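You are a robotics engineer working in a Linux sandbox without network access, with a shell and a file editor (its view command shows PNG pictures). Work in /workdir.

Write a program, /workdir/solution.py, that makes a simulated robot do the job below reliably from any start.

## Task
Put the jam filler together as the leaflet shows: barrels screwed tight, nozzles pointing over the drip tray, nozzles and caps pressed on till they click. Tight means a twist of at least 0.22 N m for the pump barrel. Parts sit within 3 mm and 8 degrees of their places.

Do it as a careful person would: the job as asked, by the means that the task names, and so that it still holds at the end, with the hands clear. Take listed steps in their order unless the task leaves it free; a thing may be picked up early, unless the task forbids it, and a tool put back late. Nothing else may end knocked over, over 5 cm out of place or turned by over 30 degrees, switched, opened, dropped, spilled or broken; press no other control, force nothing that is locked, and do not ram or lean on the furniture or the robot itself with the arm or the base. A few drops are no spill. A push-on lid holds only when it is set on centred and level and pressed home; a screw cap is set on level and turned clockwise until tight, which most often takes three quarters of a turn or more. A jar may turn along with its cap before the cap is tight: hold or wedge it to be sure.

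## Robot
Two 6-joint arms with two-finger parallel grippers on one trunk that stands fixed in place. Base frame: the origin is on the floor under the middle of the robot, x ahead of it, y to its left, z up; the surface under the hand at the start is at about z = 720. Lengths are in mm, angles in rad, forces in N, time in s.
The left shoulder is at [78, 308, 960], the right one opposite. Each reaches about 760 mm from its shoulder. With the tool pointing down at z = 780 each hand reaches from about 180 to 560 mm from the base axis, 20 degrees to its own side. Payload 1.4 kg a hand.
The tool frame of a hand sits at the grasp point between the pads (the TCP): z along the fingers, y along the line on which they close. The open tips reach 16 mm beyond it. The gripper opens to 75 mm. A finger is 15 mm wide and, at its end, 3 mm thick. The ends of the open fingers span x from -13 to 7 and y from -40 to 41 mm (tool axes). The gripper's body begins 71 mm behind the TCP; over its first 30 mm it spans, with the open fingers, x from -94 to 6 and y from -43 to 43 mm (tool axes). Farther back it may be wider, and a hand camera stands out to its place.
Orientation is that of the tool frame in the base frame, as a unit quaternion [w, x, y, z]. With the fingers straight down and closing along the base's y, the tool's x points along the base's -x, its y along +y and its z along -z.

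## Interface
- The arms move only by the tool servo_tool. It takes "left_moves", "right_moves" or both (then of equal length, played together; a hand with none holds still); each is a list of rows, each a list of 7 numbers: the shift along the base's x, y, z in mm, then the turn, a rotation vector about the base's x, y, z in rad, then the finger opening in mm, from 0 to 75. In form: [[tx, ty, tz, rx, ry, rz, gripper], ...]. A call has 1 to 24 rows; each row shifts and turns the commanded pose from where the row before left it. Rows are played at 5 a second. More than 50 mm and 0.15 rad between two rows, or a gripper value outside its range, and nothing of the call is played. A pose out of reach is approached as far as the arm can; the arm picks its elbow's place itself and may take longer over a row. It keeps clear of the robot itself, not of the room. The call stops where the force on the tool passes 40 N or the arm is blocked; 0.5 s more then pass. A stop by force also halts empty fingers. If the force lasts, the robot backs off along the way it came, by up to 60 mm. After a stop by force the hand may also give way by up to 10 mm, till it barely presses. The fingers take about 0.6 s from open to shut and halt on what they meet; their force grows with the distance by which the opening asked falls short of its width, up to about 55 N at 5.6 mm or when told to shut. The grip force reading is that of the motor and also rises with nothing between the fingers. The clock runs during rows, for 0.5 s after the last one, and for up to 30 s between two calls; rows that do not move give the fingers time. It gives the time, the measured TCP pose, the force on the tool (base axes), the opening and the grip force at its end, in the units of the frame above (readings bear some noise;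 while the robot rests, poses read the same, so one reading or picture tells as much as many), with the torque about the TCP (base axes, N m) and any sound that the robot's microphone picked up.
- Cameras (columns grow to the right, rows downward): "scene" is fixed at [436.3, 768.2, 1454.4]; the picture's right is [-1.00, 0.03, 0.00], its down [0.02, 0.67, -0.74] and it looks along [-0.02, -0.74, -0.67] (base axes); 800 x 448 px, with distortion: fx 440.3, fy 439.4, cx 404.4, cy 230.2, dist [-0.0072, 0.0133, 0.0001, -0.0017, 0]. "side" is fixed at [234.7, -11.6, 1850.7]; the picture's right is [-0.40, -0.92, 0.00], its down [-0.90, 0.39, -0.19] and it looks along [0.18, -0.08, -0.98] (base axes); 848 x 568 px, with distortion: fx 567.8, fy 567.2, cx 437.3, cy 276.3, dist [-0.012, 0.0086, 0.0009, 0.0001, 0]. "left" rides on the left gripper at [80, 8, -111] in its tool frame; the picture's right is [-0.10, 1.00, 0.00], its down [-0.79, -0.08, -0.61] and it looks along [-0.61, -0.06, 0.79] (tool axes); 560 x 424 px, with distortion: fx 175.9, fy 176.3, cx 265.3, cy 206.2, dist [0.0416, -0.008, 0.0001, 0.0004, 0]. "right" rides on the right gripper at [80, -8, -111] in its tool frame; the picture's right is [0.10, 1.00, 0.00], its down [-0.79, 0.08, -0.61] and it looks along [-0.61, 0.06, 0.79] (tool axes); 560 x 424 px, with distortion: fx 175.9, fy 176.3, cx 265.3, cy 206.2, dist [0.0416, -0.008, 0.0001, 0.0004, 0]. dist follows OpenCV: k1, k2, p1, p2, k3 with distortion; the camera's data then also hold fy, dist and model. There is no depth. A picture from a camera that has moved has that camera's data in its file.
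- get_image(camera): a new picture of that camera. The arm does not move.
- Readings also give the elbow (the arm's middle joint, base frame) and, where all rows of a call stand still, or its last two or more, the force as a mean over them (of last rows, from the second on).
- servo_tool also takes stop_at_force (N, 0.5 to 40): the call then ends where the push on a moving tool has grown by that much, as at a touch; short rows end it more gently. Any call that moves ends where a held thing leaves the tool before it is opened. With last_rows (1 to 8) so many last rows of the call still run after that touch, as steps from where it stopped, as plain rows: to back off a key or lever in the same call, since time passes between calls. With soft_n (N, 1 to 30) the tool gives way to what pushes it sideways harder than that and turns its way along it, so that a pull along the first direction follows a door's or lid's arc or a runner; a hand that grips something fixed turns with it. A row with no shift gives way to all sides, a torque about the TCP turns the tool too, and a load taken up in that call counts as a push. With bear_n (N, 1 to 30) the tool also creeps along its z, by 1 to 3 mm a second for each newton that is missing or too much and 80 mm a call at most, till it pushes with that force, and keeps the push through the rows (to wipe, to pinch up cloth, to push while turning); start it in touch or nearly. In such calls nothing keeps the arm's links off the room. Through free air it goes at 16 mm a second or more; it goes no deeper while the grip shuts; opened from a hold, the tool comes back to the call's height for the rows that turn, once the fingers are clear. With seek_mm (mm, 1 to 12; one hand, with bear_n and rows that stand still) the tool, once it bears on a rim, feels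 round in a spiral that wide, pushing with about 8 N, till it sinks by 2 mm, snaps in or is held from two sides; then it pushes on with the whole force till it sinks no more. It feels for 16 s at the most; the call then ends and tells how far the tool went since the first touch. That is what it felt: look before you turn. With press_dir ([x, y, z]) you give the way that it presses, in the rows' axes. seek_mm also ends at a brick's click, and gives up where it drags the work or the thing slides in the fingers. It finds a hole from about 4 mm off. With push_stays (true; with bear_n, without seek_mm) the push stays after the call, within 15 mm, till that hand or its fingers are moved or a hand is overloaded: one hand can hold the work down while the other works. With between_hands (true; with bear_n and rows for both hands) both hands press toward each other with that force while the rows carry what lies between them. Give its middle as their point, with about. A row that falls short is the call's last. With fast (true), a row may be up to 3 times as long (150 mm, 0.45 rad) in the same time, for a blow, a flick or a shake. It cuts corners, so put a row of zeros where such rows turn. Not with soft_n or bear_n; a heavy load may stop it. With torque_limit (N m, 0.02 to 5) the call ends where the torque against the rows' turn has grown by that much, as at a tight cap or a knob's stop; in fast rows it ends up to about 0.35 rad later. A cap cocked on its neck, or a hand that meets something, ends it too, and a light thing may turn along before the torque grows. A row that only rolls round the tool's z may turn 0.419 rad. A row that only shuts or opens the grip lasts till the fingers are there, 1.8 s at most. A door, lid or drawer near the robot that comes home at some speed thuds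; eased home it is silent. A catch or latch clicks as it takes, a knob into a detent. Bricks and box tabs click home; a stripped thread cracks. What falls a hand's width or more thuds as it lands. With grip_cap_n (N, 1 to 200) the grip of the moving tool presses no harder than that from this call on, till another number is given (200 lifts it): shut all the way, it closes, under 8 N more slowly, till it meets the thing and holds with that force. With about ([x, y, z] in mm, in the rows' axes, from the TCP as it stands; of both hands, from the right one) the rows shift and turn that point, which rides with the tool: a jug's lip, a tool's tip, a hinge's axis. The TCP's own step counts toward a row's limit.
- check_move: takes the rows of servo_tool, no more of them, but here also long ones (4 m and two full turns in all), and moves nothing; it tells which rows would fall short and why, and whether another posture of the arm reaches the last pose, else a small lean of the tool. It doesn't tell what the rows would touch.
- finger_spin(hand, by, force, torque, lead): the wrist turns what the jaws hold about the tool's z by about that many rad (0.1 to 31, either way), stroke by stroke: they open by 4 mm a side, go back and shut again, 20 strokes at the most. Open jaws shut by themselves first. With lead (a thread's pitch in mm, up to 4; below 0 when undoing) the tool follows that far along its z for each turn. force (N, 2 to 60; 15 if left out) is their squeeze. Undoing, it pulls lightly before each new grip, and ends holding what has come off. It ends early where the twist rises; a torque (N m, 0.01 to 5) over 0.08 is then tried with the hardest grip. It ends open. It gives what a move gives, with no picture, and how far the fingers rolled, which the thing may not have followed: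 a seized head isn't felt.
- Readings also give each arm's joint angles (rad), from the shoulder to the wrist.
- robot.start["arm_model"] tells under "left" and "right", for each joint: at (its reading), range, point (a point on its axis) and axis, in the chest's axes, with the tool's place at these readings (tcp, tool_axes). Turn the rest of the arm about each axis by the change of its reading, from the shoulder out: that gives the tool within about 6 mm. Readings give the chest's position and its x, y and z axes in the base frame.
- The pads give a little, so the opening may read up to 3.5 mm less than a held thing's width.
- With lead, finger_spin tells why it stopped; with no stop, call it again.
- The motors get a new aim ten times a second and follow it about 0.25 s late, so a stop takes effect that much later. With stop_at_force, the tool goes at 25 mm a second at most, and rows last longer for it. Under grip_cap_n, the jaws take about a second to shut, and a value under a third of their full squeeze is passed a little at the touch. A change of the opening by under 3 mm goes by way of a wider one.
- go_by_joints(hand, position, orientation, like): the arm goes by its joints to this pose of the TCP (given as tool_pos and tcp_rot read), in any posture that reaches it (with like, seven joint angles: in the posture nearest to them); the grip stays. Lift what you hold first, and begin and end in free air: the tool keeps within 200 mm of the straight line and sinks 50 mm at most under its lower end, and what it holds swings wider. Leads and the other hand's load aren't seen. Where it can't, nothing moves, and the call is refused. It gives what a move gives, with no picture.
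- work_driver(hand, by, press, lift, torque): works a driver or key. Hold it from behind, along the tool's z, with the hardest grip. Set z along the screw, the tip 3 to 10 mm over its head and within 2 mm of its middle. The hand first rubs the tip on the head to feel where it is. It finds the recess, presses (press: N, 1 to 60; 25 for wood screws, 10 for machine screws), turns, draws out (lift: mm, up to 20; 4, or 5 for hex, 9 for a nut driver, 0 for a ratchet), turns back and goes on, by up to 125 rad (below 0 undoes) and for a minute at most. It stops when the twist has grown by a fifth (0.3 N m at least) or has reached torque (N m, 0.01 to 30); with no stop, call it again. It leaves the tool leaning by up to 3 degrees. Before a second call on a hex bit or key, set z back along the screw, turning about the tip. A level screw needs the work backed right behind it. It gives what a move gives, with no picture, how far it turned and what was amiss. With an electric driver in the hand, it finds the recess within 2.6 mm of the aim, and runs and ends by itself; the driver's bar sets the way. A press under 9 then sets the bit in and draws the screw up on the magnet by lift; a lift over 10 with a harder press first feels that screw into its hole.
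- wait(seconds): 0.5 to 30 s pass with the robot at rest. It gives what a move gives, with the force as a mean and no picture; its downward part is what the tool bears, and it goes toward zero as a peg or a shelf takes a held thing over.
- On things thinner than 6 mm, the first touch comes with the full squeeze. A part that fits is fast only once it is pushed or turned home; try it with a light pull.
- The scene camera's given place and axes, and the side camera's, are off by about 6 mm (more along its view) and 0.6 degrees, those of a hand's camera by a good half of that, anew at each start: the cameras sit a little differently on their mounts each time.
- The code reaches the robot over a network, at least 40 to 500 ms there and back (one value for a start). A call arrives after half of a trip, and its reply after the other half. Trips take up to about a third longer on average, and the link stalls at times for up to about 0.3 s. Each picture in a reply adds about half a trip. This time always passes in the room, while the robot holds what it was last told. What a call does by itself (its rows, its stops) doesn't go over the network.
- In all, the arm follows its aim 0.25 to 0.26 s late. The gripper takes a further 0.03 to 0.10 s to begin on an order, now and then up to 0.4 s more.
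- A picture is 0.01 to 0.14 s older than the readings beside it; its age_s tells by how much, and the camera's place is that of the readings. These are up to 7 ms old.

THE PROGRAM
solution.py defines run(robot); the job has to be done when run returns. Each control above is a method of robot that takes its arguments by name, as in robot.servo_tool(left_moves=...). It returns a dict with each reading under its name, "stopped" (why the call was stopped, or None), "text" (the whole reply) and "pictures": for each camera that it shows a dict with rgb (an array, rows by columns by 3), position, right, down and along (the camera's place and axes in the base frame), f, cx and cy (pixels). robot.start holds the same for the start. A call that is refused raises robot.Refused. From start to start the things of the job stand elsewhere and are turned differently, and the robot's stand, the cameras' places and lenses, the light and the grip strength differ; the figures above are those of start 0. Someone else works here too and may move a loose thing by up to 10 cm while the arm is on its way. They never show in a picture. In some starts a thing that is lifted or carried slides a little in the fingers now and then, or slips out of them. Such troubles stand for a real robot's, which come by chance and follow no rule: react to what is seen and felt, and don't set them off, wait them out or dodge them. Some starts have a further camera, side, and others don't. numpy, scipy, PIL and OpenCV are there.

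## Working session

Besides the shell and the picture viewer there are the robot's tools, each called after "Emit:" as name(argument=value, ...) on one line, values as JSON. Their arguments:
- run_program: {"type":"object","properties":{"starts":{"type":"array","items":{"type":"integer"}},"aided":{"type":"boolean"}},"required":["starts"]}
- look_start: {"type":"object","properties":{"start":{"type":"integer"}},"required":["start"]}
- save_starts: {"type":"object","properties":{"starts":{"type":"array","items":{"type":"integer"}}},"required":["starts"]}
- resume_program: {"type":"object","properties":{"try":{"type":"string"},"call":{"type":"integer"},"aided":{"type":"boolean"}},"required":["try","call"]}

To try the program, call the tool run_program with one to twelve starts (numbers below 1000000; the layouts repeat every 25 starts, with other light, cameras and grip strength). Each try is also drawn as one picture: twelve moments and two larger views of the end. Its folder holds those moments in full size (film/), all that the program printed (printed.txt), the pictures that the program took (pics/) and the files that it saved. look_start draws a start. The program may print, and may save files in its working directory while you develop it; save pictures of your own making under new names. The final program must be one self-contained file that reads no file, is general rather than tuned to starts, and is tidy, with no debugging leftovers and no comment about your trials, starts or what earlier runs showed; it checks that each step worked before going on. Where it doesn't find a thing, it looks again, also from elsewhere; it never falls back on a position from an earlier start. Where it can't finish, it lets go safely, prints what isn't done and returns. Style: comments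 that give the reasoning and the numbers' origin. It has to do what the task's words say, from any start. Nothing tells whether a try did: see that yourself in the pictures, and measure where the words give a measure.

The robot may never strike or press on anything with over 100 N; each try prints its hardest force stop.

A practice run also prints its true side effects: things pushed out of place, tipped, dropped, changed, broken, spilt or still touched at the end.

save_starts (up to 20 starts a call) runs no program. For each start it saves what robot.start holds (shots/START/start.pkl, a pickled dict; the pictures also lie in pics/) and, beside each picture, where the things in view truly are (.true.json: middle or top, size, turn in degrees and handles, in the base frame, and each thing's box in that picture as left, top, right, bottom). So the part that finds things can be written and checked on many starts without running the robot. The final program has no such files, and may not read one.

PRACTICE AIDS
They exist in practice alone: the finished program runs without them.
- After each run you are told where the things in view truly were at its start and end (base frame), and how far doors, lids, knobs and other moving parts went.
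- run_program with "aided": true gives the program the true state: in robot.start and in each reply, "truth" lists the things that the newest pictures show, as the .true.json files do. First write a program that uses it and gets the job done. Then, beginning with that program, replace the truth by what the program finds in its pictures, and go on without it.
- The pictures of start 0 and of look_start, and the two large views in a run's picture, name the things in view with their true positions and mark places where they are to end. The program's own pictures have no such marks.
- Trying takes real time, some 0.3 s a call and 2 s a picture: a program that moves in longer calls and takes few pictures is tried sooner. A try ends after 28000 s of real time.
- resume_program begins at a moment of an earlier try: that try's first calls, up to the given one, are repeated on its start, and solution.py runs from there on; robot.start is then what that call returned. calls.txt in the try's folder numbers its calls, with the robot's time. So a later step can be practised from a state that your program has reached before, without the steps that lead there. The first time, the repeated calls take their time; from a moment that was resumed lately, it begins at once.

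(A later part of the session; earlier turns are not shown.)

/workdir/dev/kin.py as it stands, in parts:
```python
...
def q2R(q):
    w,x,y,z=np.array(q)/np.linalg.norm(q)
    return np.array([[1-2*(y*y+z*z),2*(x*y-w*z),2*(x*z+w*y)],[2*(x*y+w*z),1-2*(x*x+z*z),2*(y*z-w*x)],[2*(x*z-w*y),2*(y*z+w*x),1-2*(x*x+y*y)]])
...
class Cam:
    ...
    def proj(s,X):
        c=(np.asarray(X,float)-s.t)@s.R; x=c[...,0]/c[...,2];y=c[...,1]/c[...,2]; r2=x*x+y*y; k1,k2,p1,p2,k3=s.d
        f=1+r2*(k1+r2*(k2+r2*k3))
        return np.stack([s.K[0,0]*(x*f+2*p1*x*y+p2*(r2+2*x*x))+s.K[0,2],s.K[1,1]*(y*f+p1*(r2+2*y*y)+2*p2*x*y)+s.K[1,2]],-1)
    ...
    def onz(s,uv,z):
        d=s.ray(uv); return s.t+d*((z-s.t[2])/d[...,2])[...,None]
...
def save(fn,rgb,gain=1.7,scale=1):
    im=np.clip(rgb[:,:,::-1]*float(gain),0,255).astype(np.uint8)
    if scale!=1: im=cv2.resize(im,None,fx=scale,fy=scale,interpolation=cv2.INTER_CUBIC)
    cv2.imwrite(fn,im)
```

View /tmp/a.png

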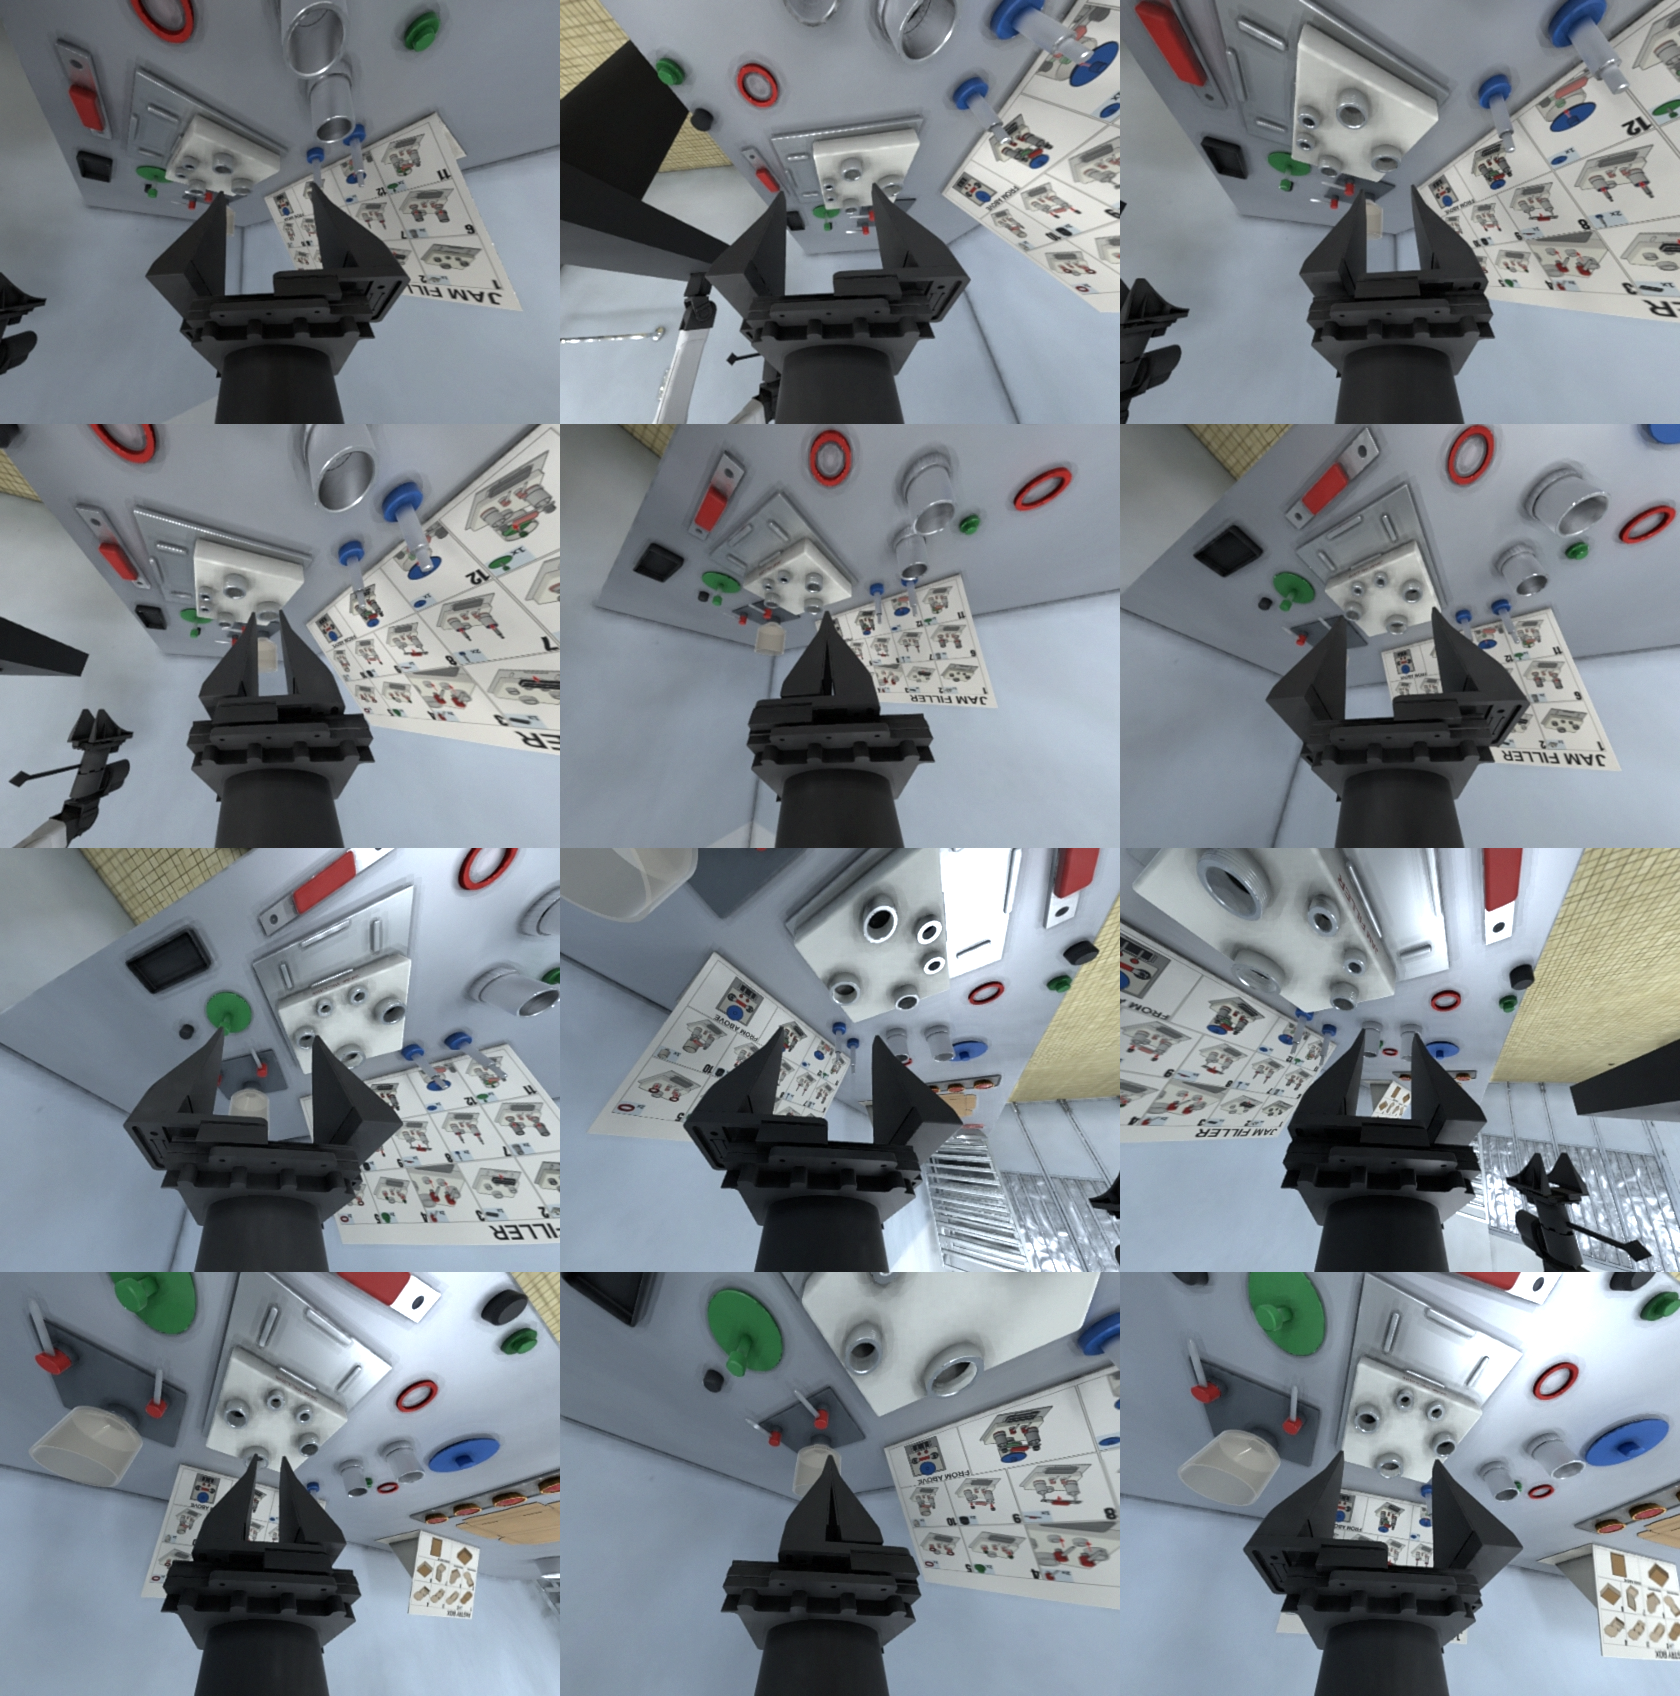

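```bash
cd /workdir/dev; python3 -c "
from kin import *
import pickle
D=pickle.load(open(f'../runs/006_start4/log.pkl','rb'))
L=D['L'][2:]
a=L[28]['pic']['rgb'][0:200,0:400]; b=L[31]['pic']['rgb'][0:210,130:530]
save('/tmp/a.png',np.vstack([a,b]),scale=4,gain=1.5)
"
```

```text
(no output)
```

View /tmp/a.png

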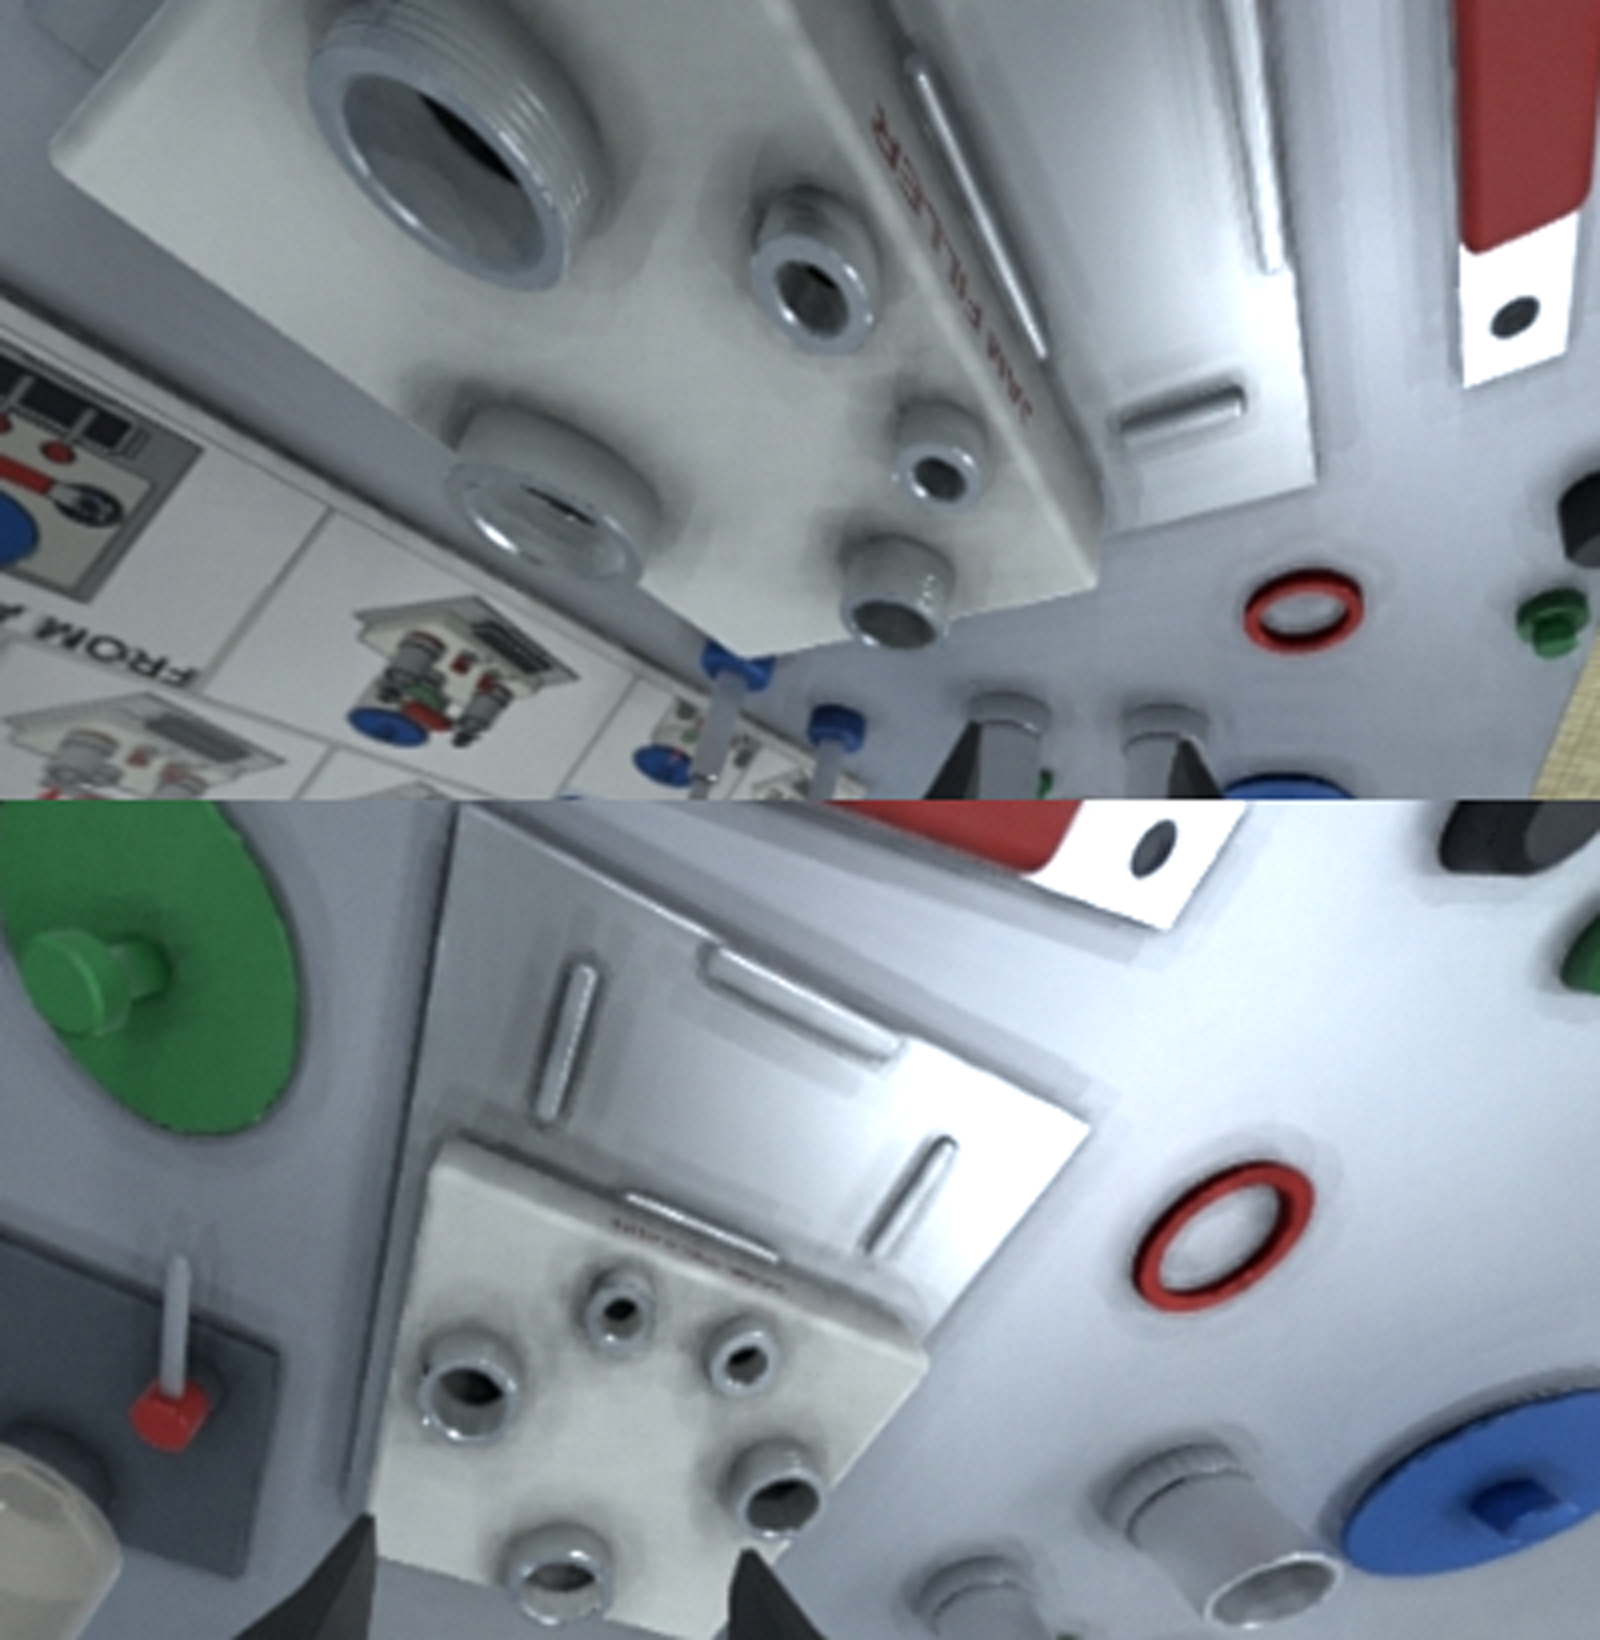

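```bash
cd /workdir/dev; python3 -c "
from kin import *
import pickle
d=pickle.load(open('../shots/0/start.pkl','rb'))
c=Cam(d['pictures']['side'])
def P(u,v,z): return c.onz(np.array([(u+.5)/3.5-.5+160,(v+.5)/3.5-.5]),z)
for n,z,pts in [('block',758,[(612,778),(897,657),(1005,915),(728,1028)]),('necks',778,[(724,906),(922,820),(773,749),(815,943),(887,914)]),('plate',726,[(598,790),(905,653),(1070,1015),(757,1147)]),('ribs',730,[(785,1037),(803,1092),(977,953),(995,1005),(860,1095),(955,1050),(822,997),(920,958)]),('ring',728,[(315,877),(365,998)]),('rack',724,[(952,577),(1205,452),(1316,590)]),('noz',764,[(1262,566)])]:
    print(n,[np.round(P(*p,z)[:2],1).tolist() for p in pts])
d=pickle.load(open('../shots/4/start.pkl','rb'))
c=Cam(d['pictures']['side'])
def U(u,v): return np.array([(u+.5)/3-.5+20,(v+.5)/3-.5+120])
def H(foot,z,top):
    p=c.onz(U(*foot),z); zs=np.arange(700,900,.25); X=np.c_[np.tile(p[:2],(len(zs),1)),zs]
    return p,zs[np.argmin(np.abs(c.proj(X)[:,1]-U(*top)[1]))]
print('plate',H((1422,780),720,(1422,765)))
print('block',H((1278,722),726,(1278,652)))
print('neck',H((1180,620),758,(1180,578)))
print('noz',H((1300,602),758,(1300,575)))
print('hop',H((1090,568),758,(1090,535)))
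print('barrel',H((1017,926),720,(1017,895)),H((1017,926),720,(1017,730)))
print('piston',H((675,782),720,(675,753)),H((675,782),720,(665,592)),H((675,782),720,(665,535)))
print('valve',H((700,912),720,(700,890)),H((700,912),720,(700,856)))
print('lid',H((970,1050),734,(970,990)))
print('foll',H((1494,572),724,(1494,505)),H((1494,572),724,(1494,470)))
"
python3 -c "
from kin import *
import pickle
D=pickle.load(open(f'../runs/006_start22/log.pkl','rb'))
L=D['L'][2:]
ims=[l['pic']['rgb'][::-1,::-1] for l in L]
save('/tmp/a.png',np.vstack([np.hstack([cv2.resize(i,(280,212)) for i in ims[i*7:i*7+7]]) for i in range(7)]))
"
```

```text
block [[613.9, 47.3], [615.7, -130.5], [450.7, -126.2], [453.3, 41.2]]
necks [[513.6, 16.4], [515.0, -103.5], [586.5, -43.0], [474.1, -21.7], [473.3, -64.5]]
plate [[621.5, 59.3], [627.3, -139.4], [388.2, -140.0], [389.8, 53.6]]
ribs [[441.1, 14.7], [407.8, 17.5], [442.1, -105.3], [410.2, -102.6], [393.3, -11.5], [395.4, -71.2], [454.0, -13.6], [452.6, -74.1]]
ring [[637.9, 229.4], [559.0, 227.4]]
rack [[660.9, -184.4], [673.6, -358.0], [566.1, -381.6]]
noz [[580.2, -346.0]]
plate (array([399.498,  29.433, 720.   ]), np.float64(726.5))
block (array([472.015,   5.369, 726.   ]), np.float64(757.0))
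neck (array([526.95 , -15.413, 758.   ]), np.float64(777.0))
noz (array([489.12 , -60.619, 758.   ]), np.float64(770.5))
hop (array([599.793, -71.714, 758.   ]), np.float64(774.0))
barrel (array([482.171, 212.83 , 720.   ]), np.float64(731.5)) (array([482.171, 212.83 , 720.   ]), np.float64(791.25))
piston (array([672.521, 149.637, 720.   ]), np.float64(732.25)) (array([672.521, 149.637, 720.   ]), np.float64(799.25)) (array([672.521, 149.637, 720.   ]), np.float64(822.25))
valve (array([588.948, 246.677, 720.   ]), np.float64(728.25)) (array([588.948, 246.677, 720.   ]), np.float64(741.0))
lid (array([438.738, 318.939, 734.   ]), np.float64(753.25))
foll (array([ 458.426, -251.415,  724.   ]), np.float64(759.75)) (array([ 458.426, -251.415,  724.   ]), np.float64(778.5))
```

View /tmp/a.png

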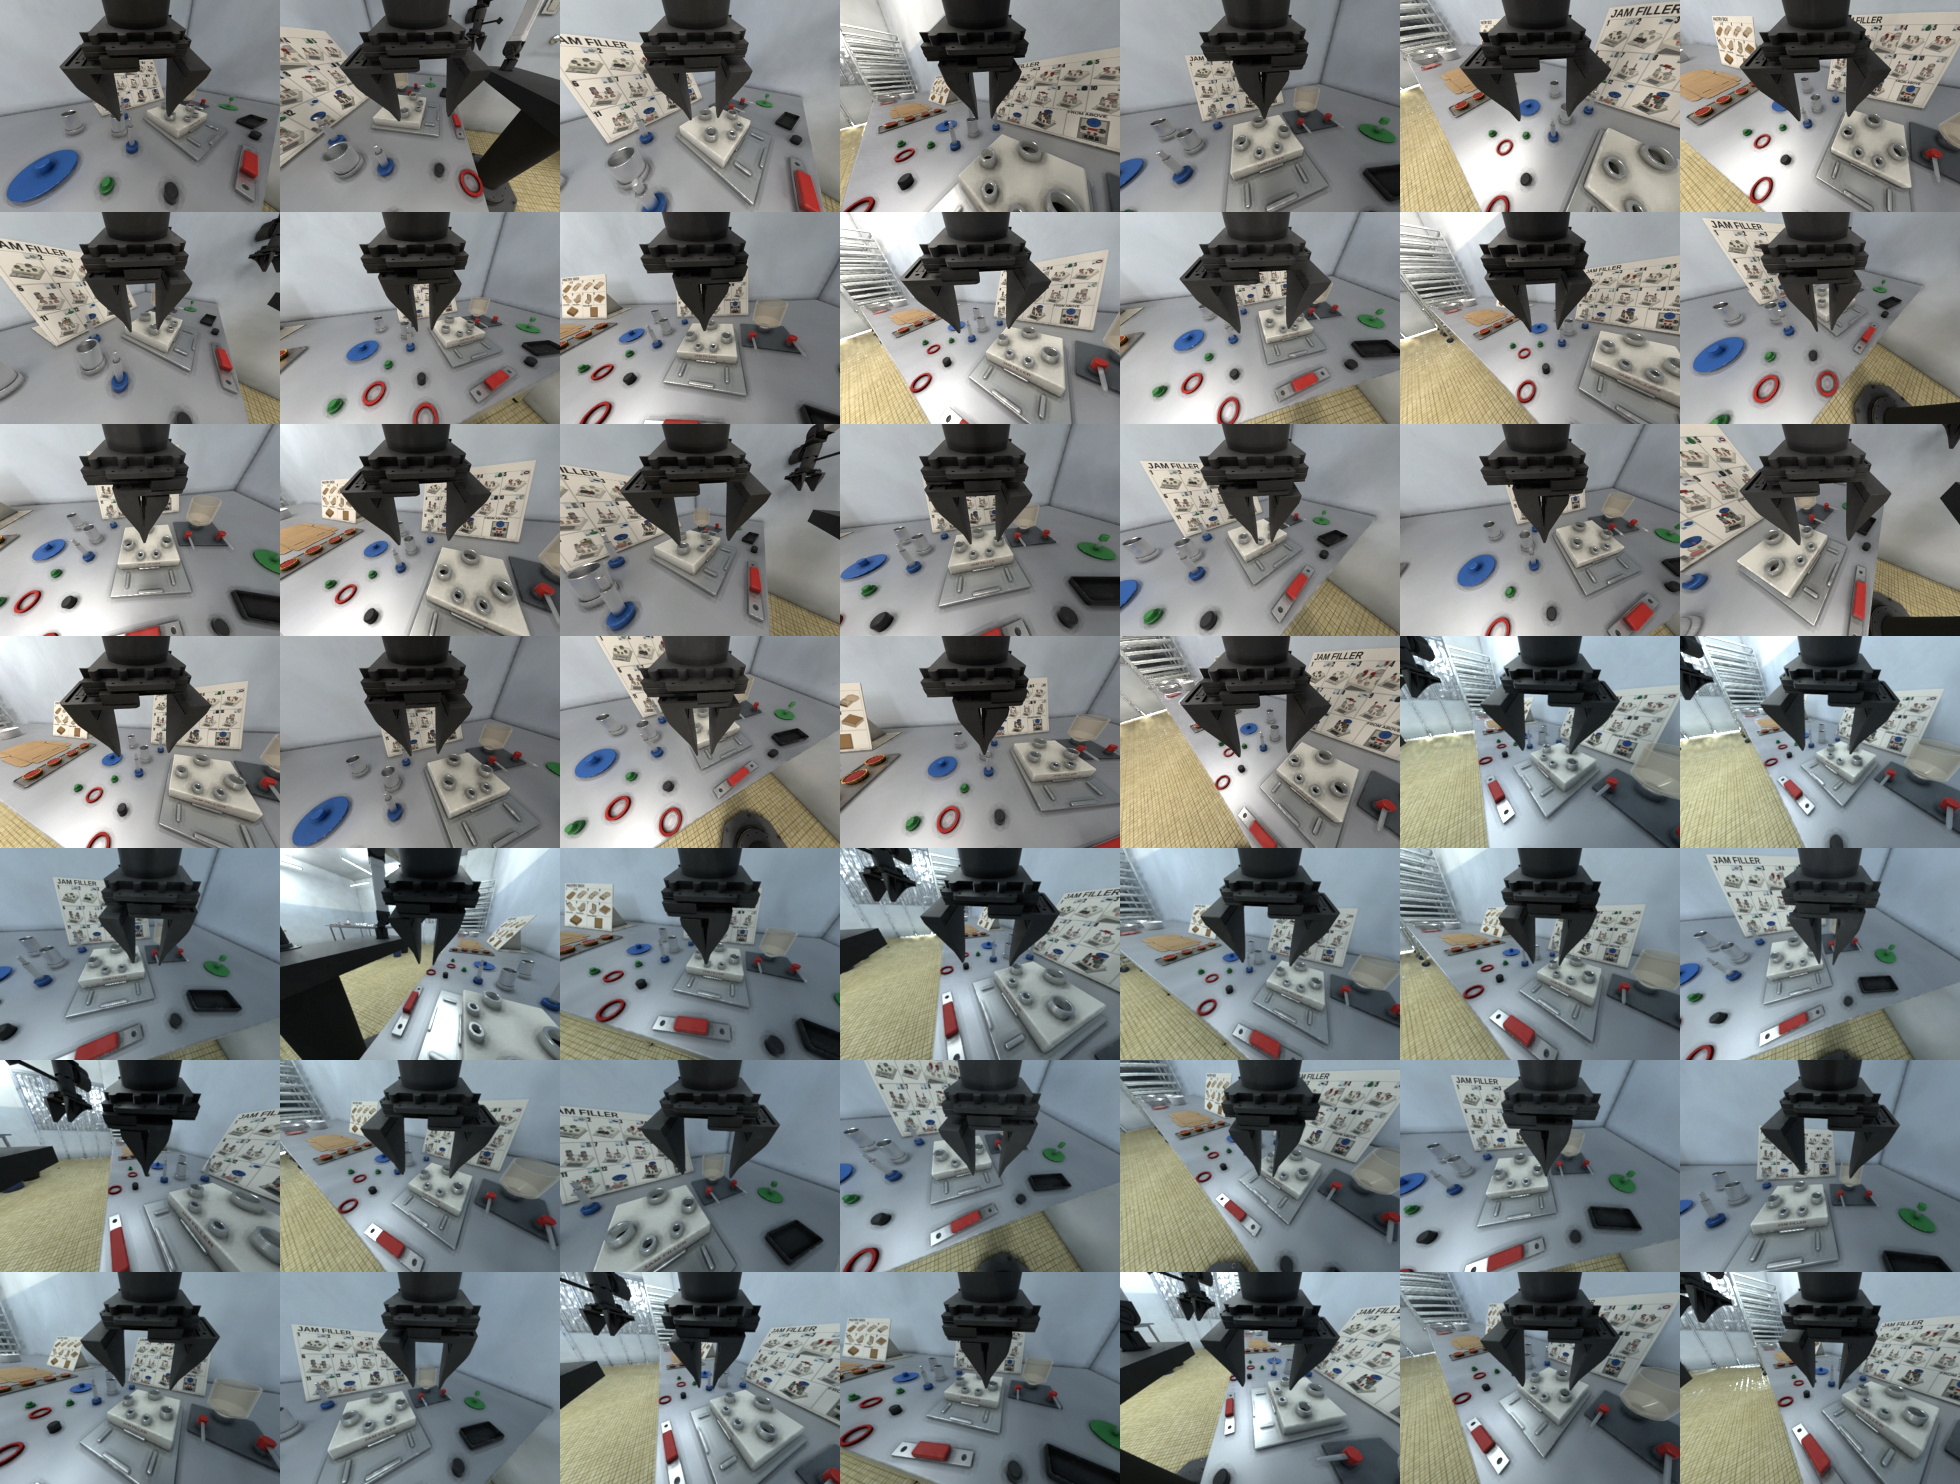

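```bash
cd /workdir/dev; python3 -c "
from kin import *
import pickle
out=[]
for s,y0 in ((4,38),(9,38),(10,38)):
  d=pickle.load(open(f'../shots/{s}/start.pkl','rb'))
  c=Cam(d['pictures']['side']); R=q2R(d['left_tcp_rot']); p=np.array(d['left_tool_pos'])
  print(R.T@(c.t-p))
  xs=np.arange(-140,130,.45); zs=np.arange(-260,40,.45)
  X=np.stack([xs[None]+0*zs[:,None],np.full((len(zs),len(xs)),y0),zs[:,None]+0*xs[None]],-1)@R.T+p
  uv=c.proj(X).astype(np.float32); im=cv2.remap(c.rgb,uv[...,0],uv[...,1],cv2.INTER_CUBIC)
  im=(255*(im/255.)**0.55).astype(np.uint8)
  for x in range(-140,130,20): cv2.line(im,(int((x+140)/.45),0),(int((x+140)/.45),999),(255,255,0) if x else (255,0,0),1) if x%40==0 else None
  for z in range(-240,40,40): cv2.line(im,(0,int((z+260)/.45)),(999,int((z+260)/.45)),(255,255,0) if z else (255,0,0),1)
  out.append(im)
save('/tmp/a.png',np.hstack(out),gain=1)
D=pickle.load(open(f'../runs/006_start22/log.pkl','rb'))
L=D['L'][2:]
ims=[(255*(L[i]['pic']['rgb'][170:,90:450][::-1,::-1]/255.)**0.5).astype(np.uint8) for i in (5,3,4)]
print([L[i]['read']['left_width'] for i in (5,3,4)])
save('/tmp/b.png',np.hstack(ims),gain=1,scale=1.8)
"
```

```text
[163.386 427.479 -41.84 ]
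[ 375.126  390.677 -115.022]
[258.376 458.42  -90.785]
[74.8, 19.9, 0.1]
```

View /tmp/a.png

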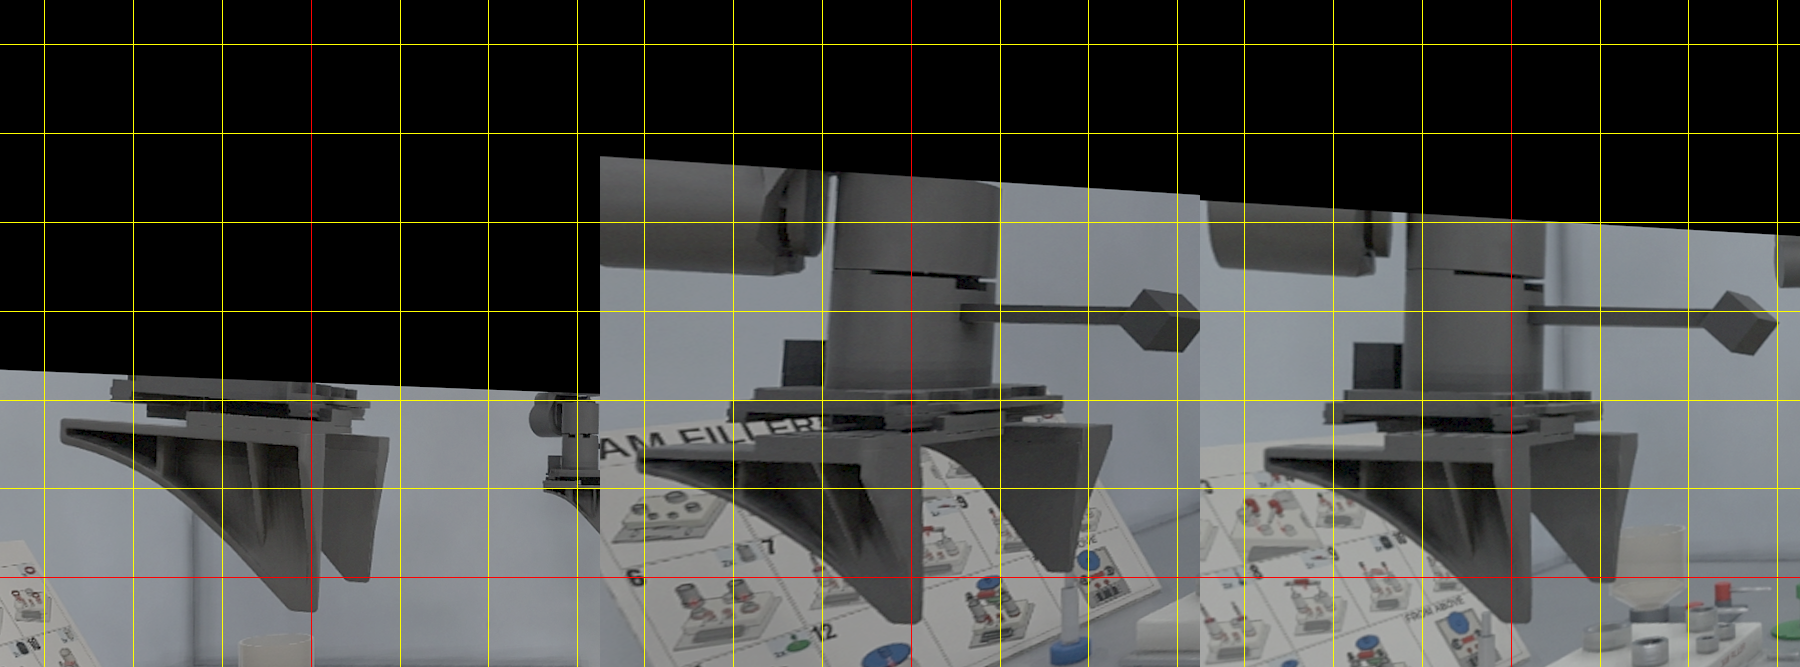

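View /tmp/b.png

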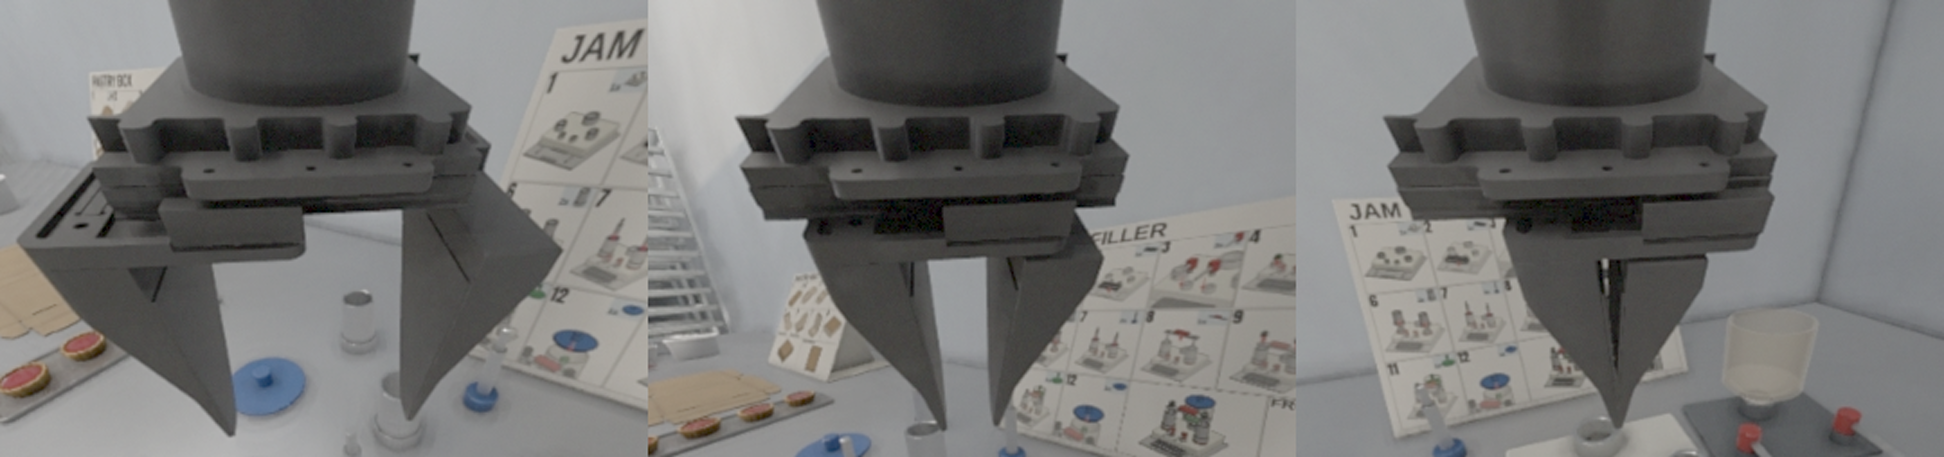

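```bash
cd /workdir/dev; python3 -c "
from kin import *
import pickle
for h in ('left','right'):
  ref=None
  for s in range(12):
    d=pickle.load(open(f'../shots/{s}/start.pkl','rb'))
    p=d['pictures'][h]; g=p['rgb'].astype(np.float32).mean(2)
    row=[]
    Rt=q2R(d[h+'_tcp_rot']); t=Rt.T@(p['position']-d[h+'_tool_pos'])
    def edge(y,x0,x1):
        v=g[y-1:y+2,x0:x1].mean(0); dv=np.abs(np.diff(v)); i=dv.argmax(); i=min(max(i,1),len(dv)-2)
        return round(x0+i+.5+0.5*(dv[i-1]-dv[i+1])/(dv[i-1]-2*dv[i]+dv[i+1]),1)
    print(h,s,np.round(t,1),edge(410,170,235),edge(410,305,360),edge(245,195,240),edge(245,295,335))
"
```

```text
left 0 [  81.5    7.5 -110.5] 212.6 341.6 222.8 318.6
left 1 [  81.3    8.  -110.3] 210.5 343.5 222.5 316.5
left 2 [  79.2    8.4 -111. ] 212.7 341.8 223.5 318.9
left 3 [  81.4    7.2 -110.7] 215.7 343.6 225.6 320.5
left 4 [  80.2    9.  -110.8] 216.0 341.1 225.6 318.4
left 5 [  80.8    7.3 -110.9] 205.7 334.3 220.0 314.3
left 6 [  80.2    9.3 -110.3] 210.5 337.1 238.4 307.3
left 7 [  79.8    8.7 -110.7] 214.1 348.1 224.4 323.0
left 8 [  81.1    8.4 -111. ] 205.1 336.6 219.5 316.4
left 9 [  79.4    8.9 -110.7] 202.7 328.4 219.9 311.7
left 10 [  81.3    7.  -110.7] 209.4 344.4 221.8 321.2
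left 11 [  81.     9.2 -111.1] 209.1 342.1 220.9 320.6
right 0 [  80.2   -8.8 -110.3] 187.0 319.8 209.8 308.6
right 1 [  80.9   -8.6 -110.4] 191.3 323.6 234.3 309.6
right 2 [  79.8   -7.2 -109.5] 197.2 322.9 217.5 308.4
right 3 [  80.3   -8.5 -110.6] 173.4 310.8 202.5 303.5
right 4 [  81.1   -7.9 -110.3] 196.5 326.4 215.6 305.4
right 5 [  79.9   -8.4 -110.7] 189.9 319.8 211.5 307.9
right 6 [  81.1   -7.9 -110.4] 184.4 312.8 209.3 300.7
right 7 [  80.6   -7.7 -110.6] 192.5 322.6 212.6 309.7
right 8 [  80.6   -8.1 -110.3] 202.9 328.5 219.3 311.5
right 9 [  80.5   -7.7 -110.4] 187.3 314.9 210.7 305.5
right 10 [  80.1   -8.1 -110.8] 197.6 320.6 216.3 307.9
right 11 [  80.9   -8.1 -110.4] 186.0 315.6 209.0 306.8
```

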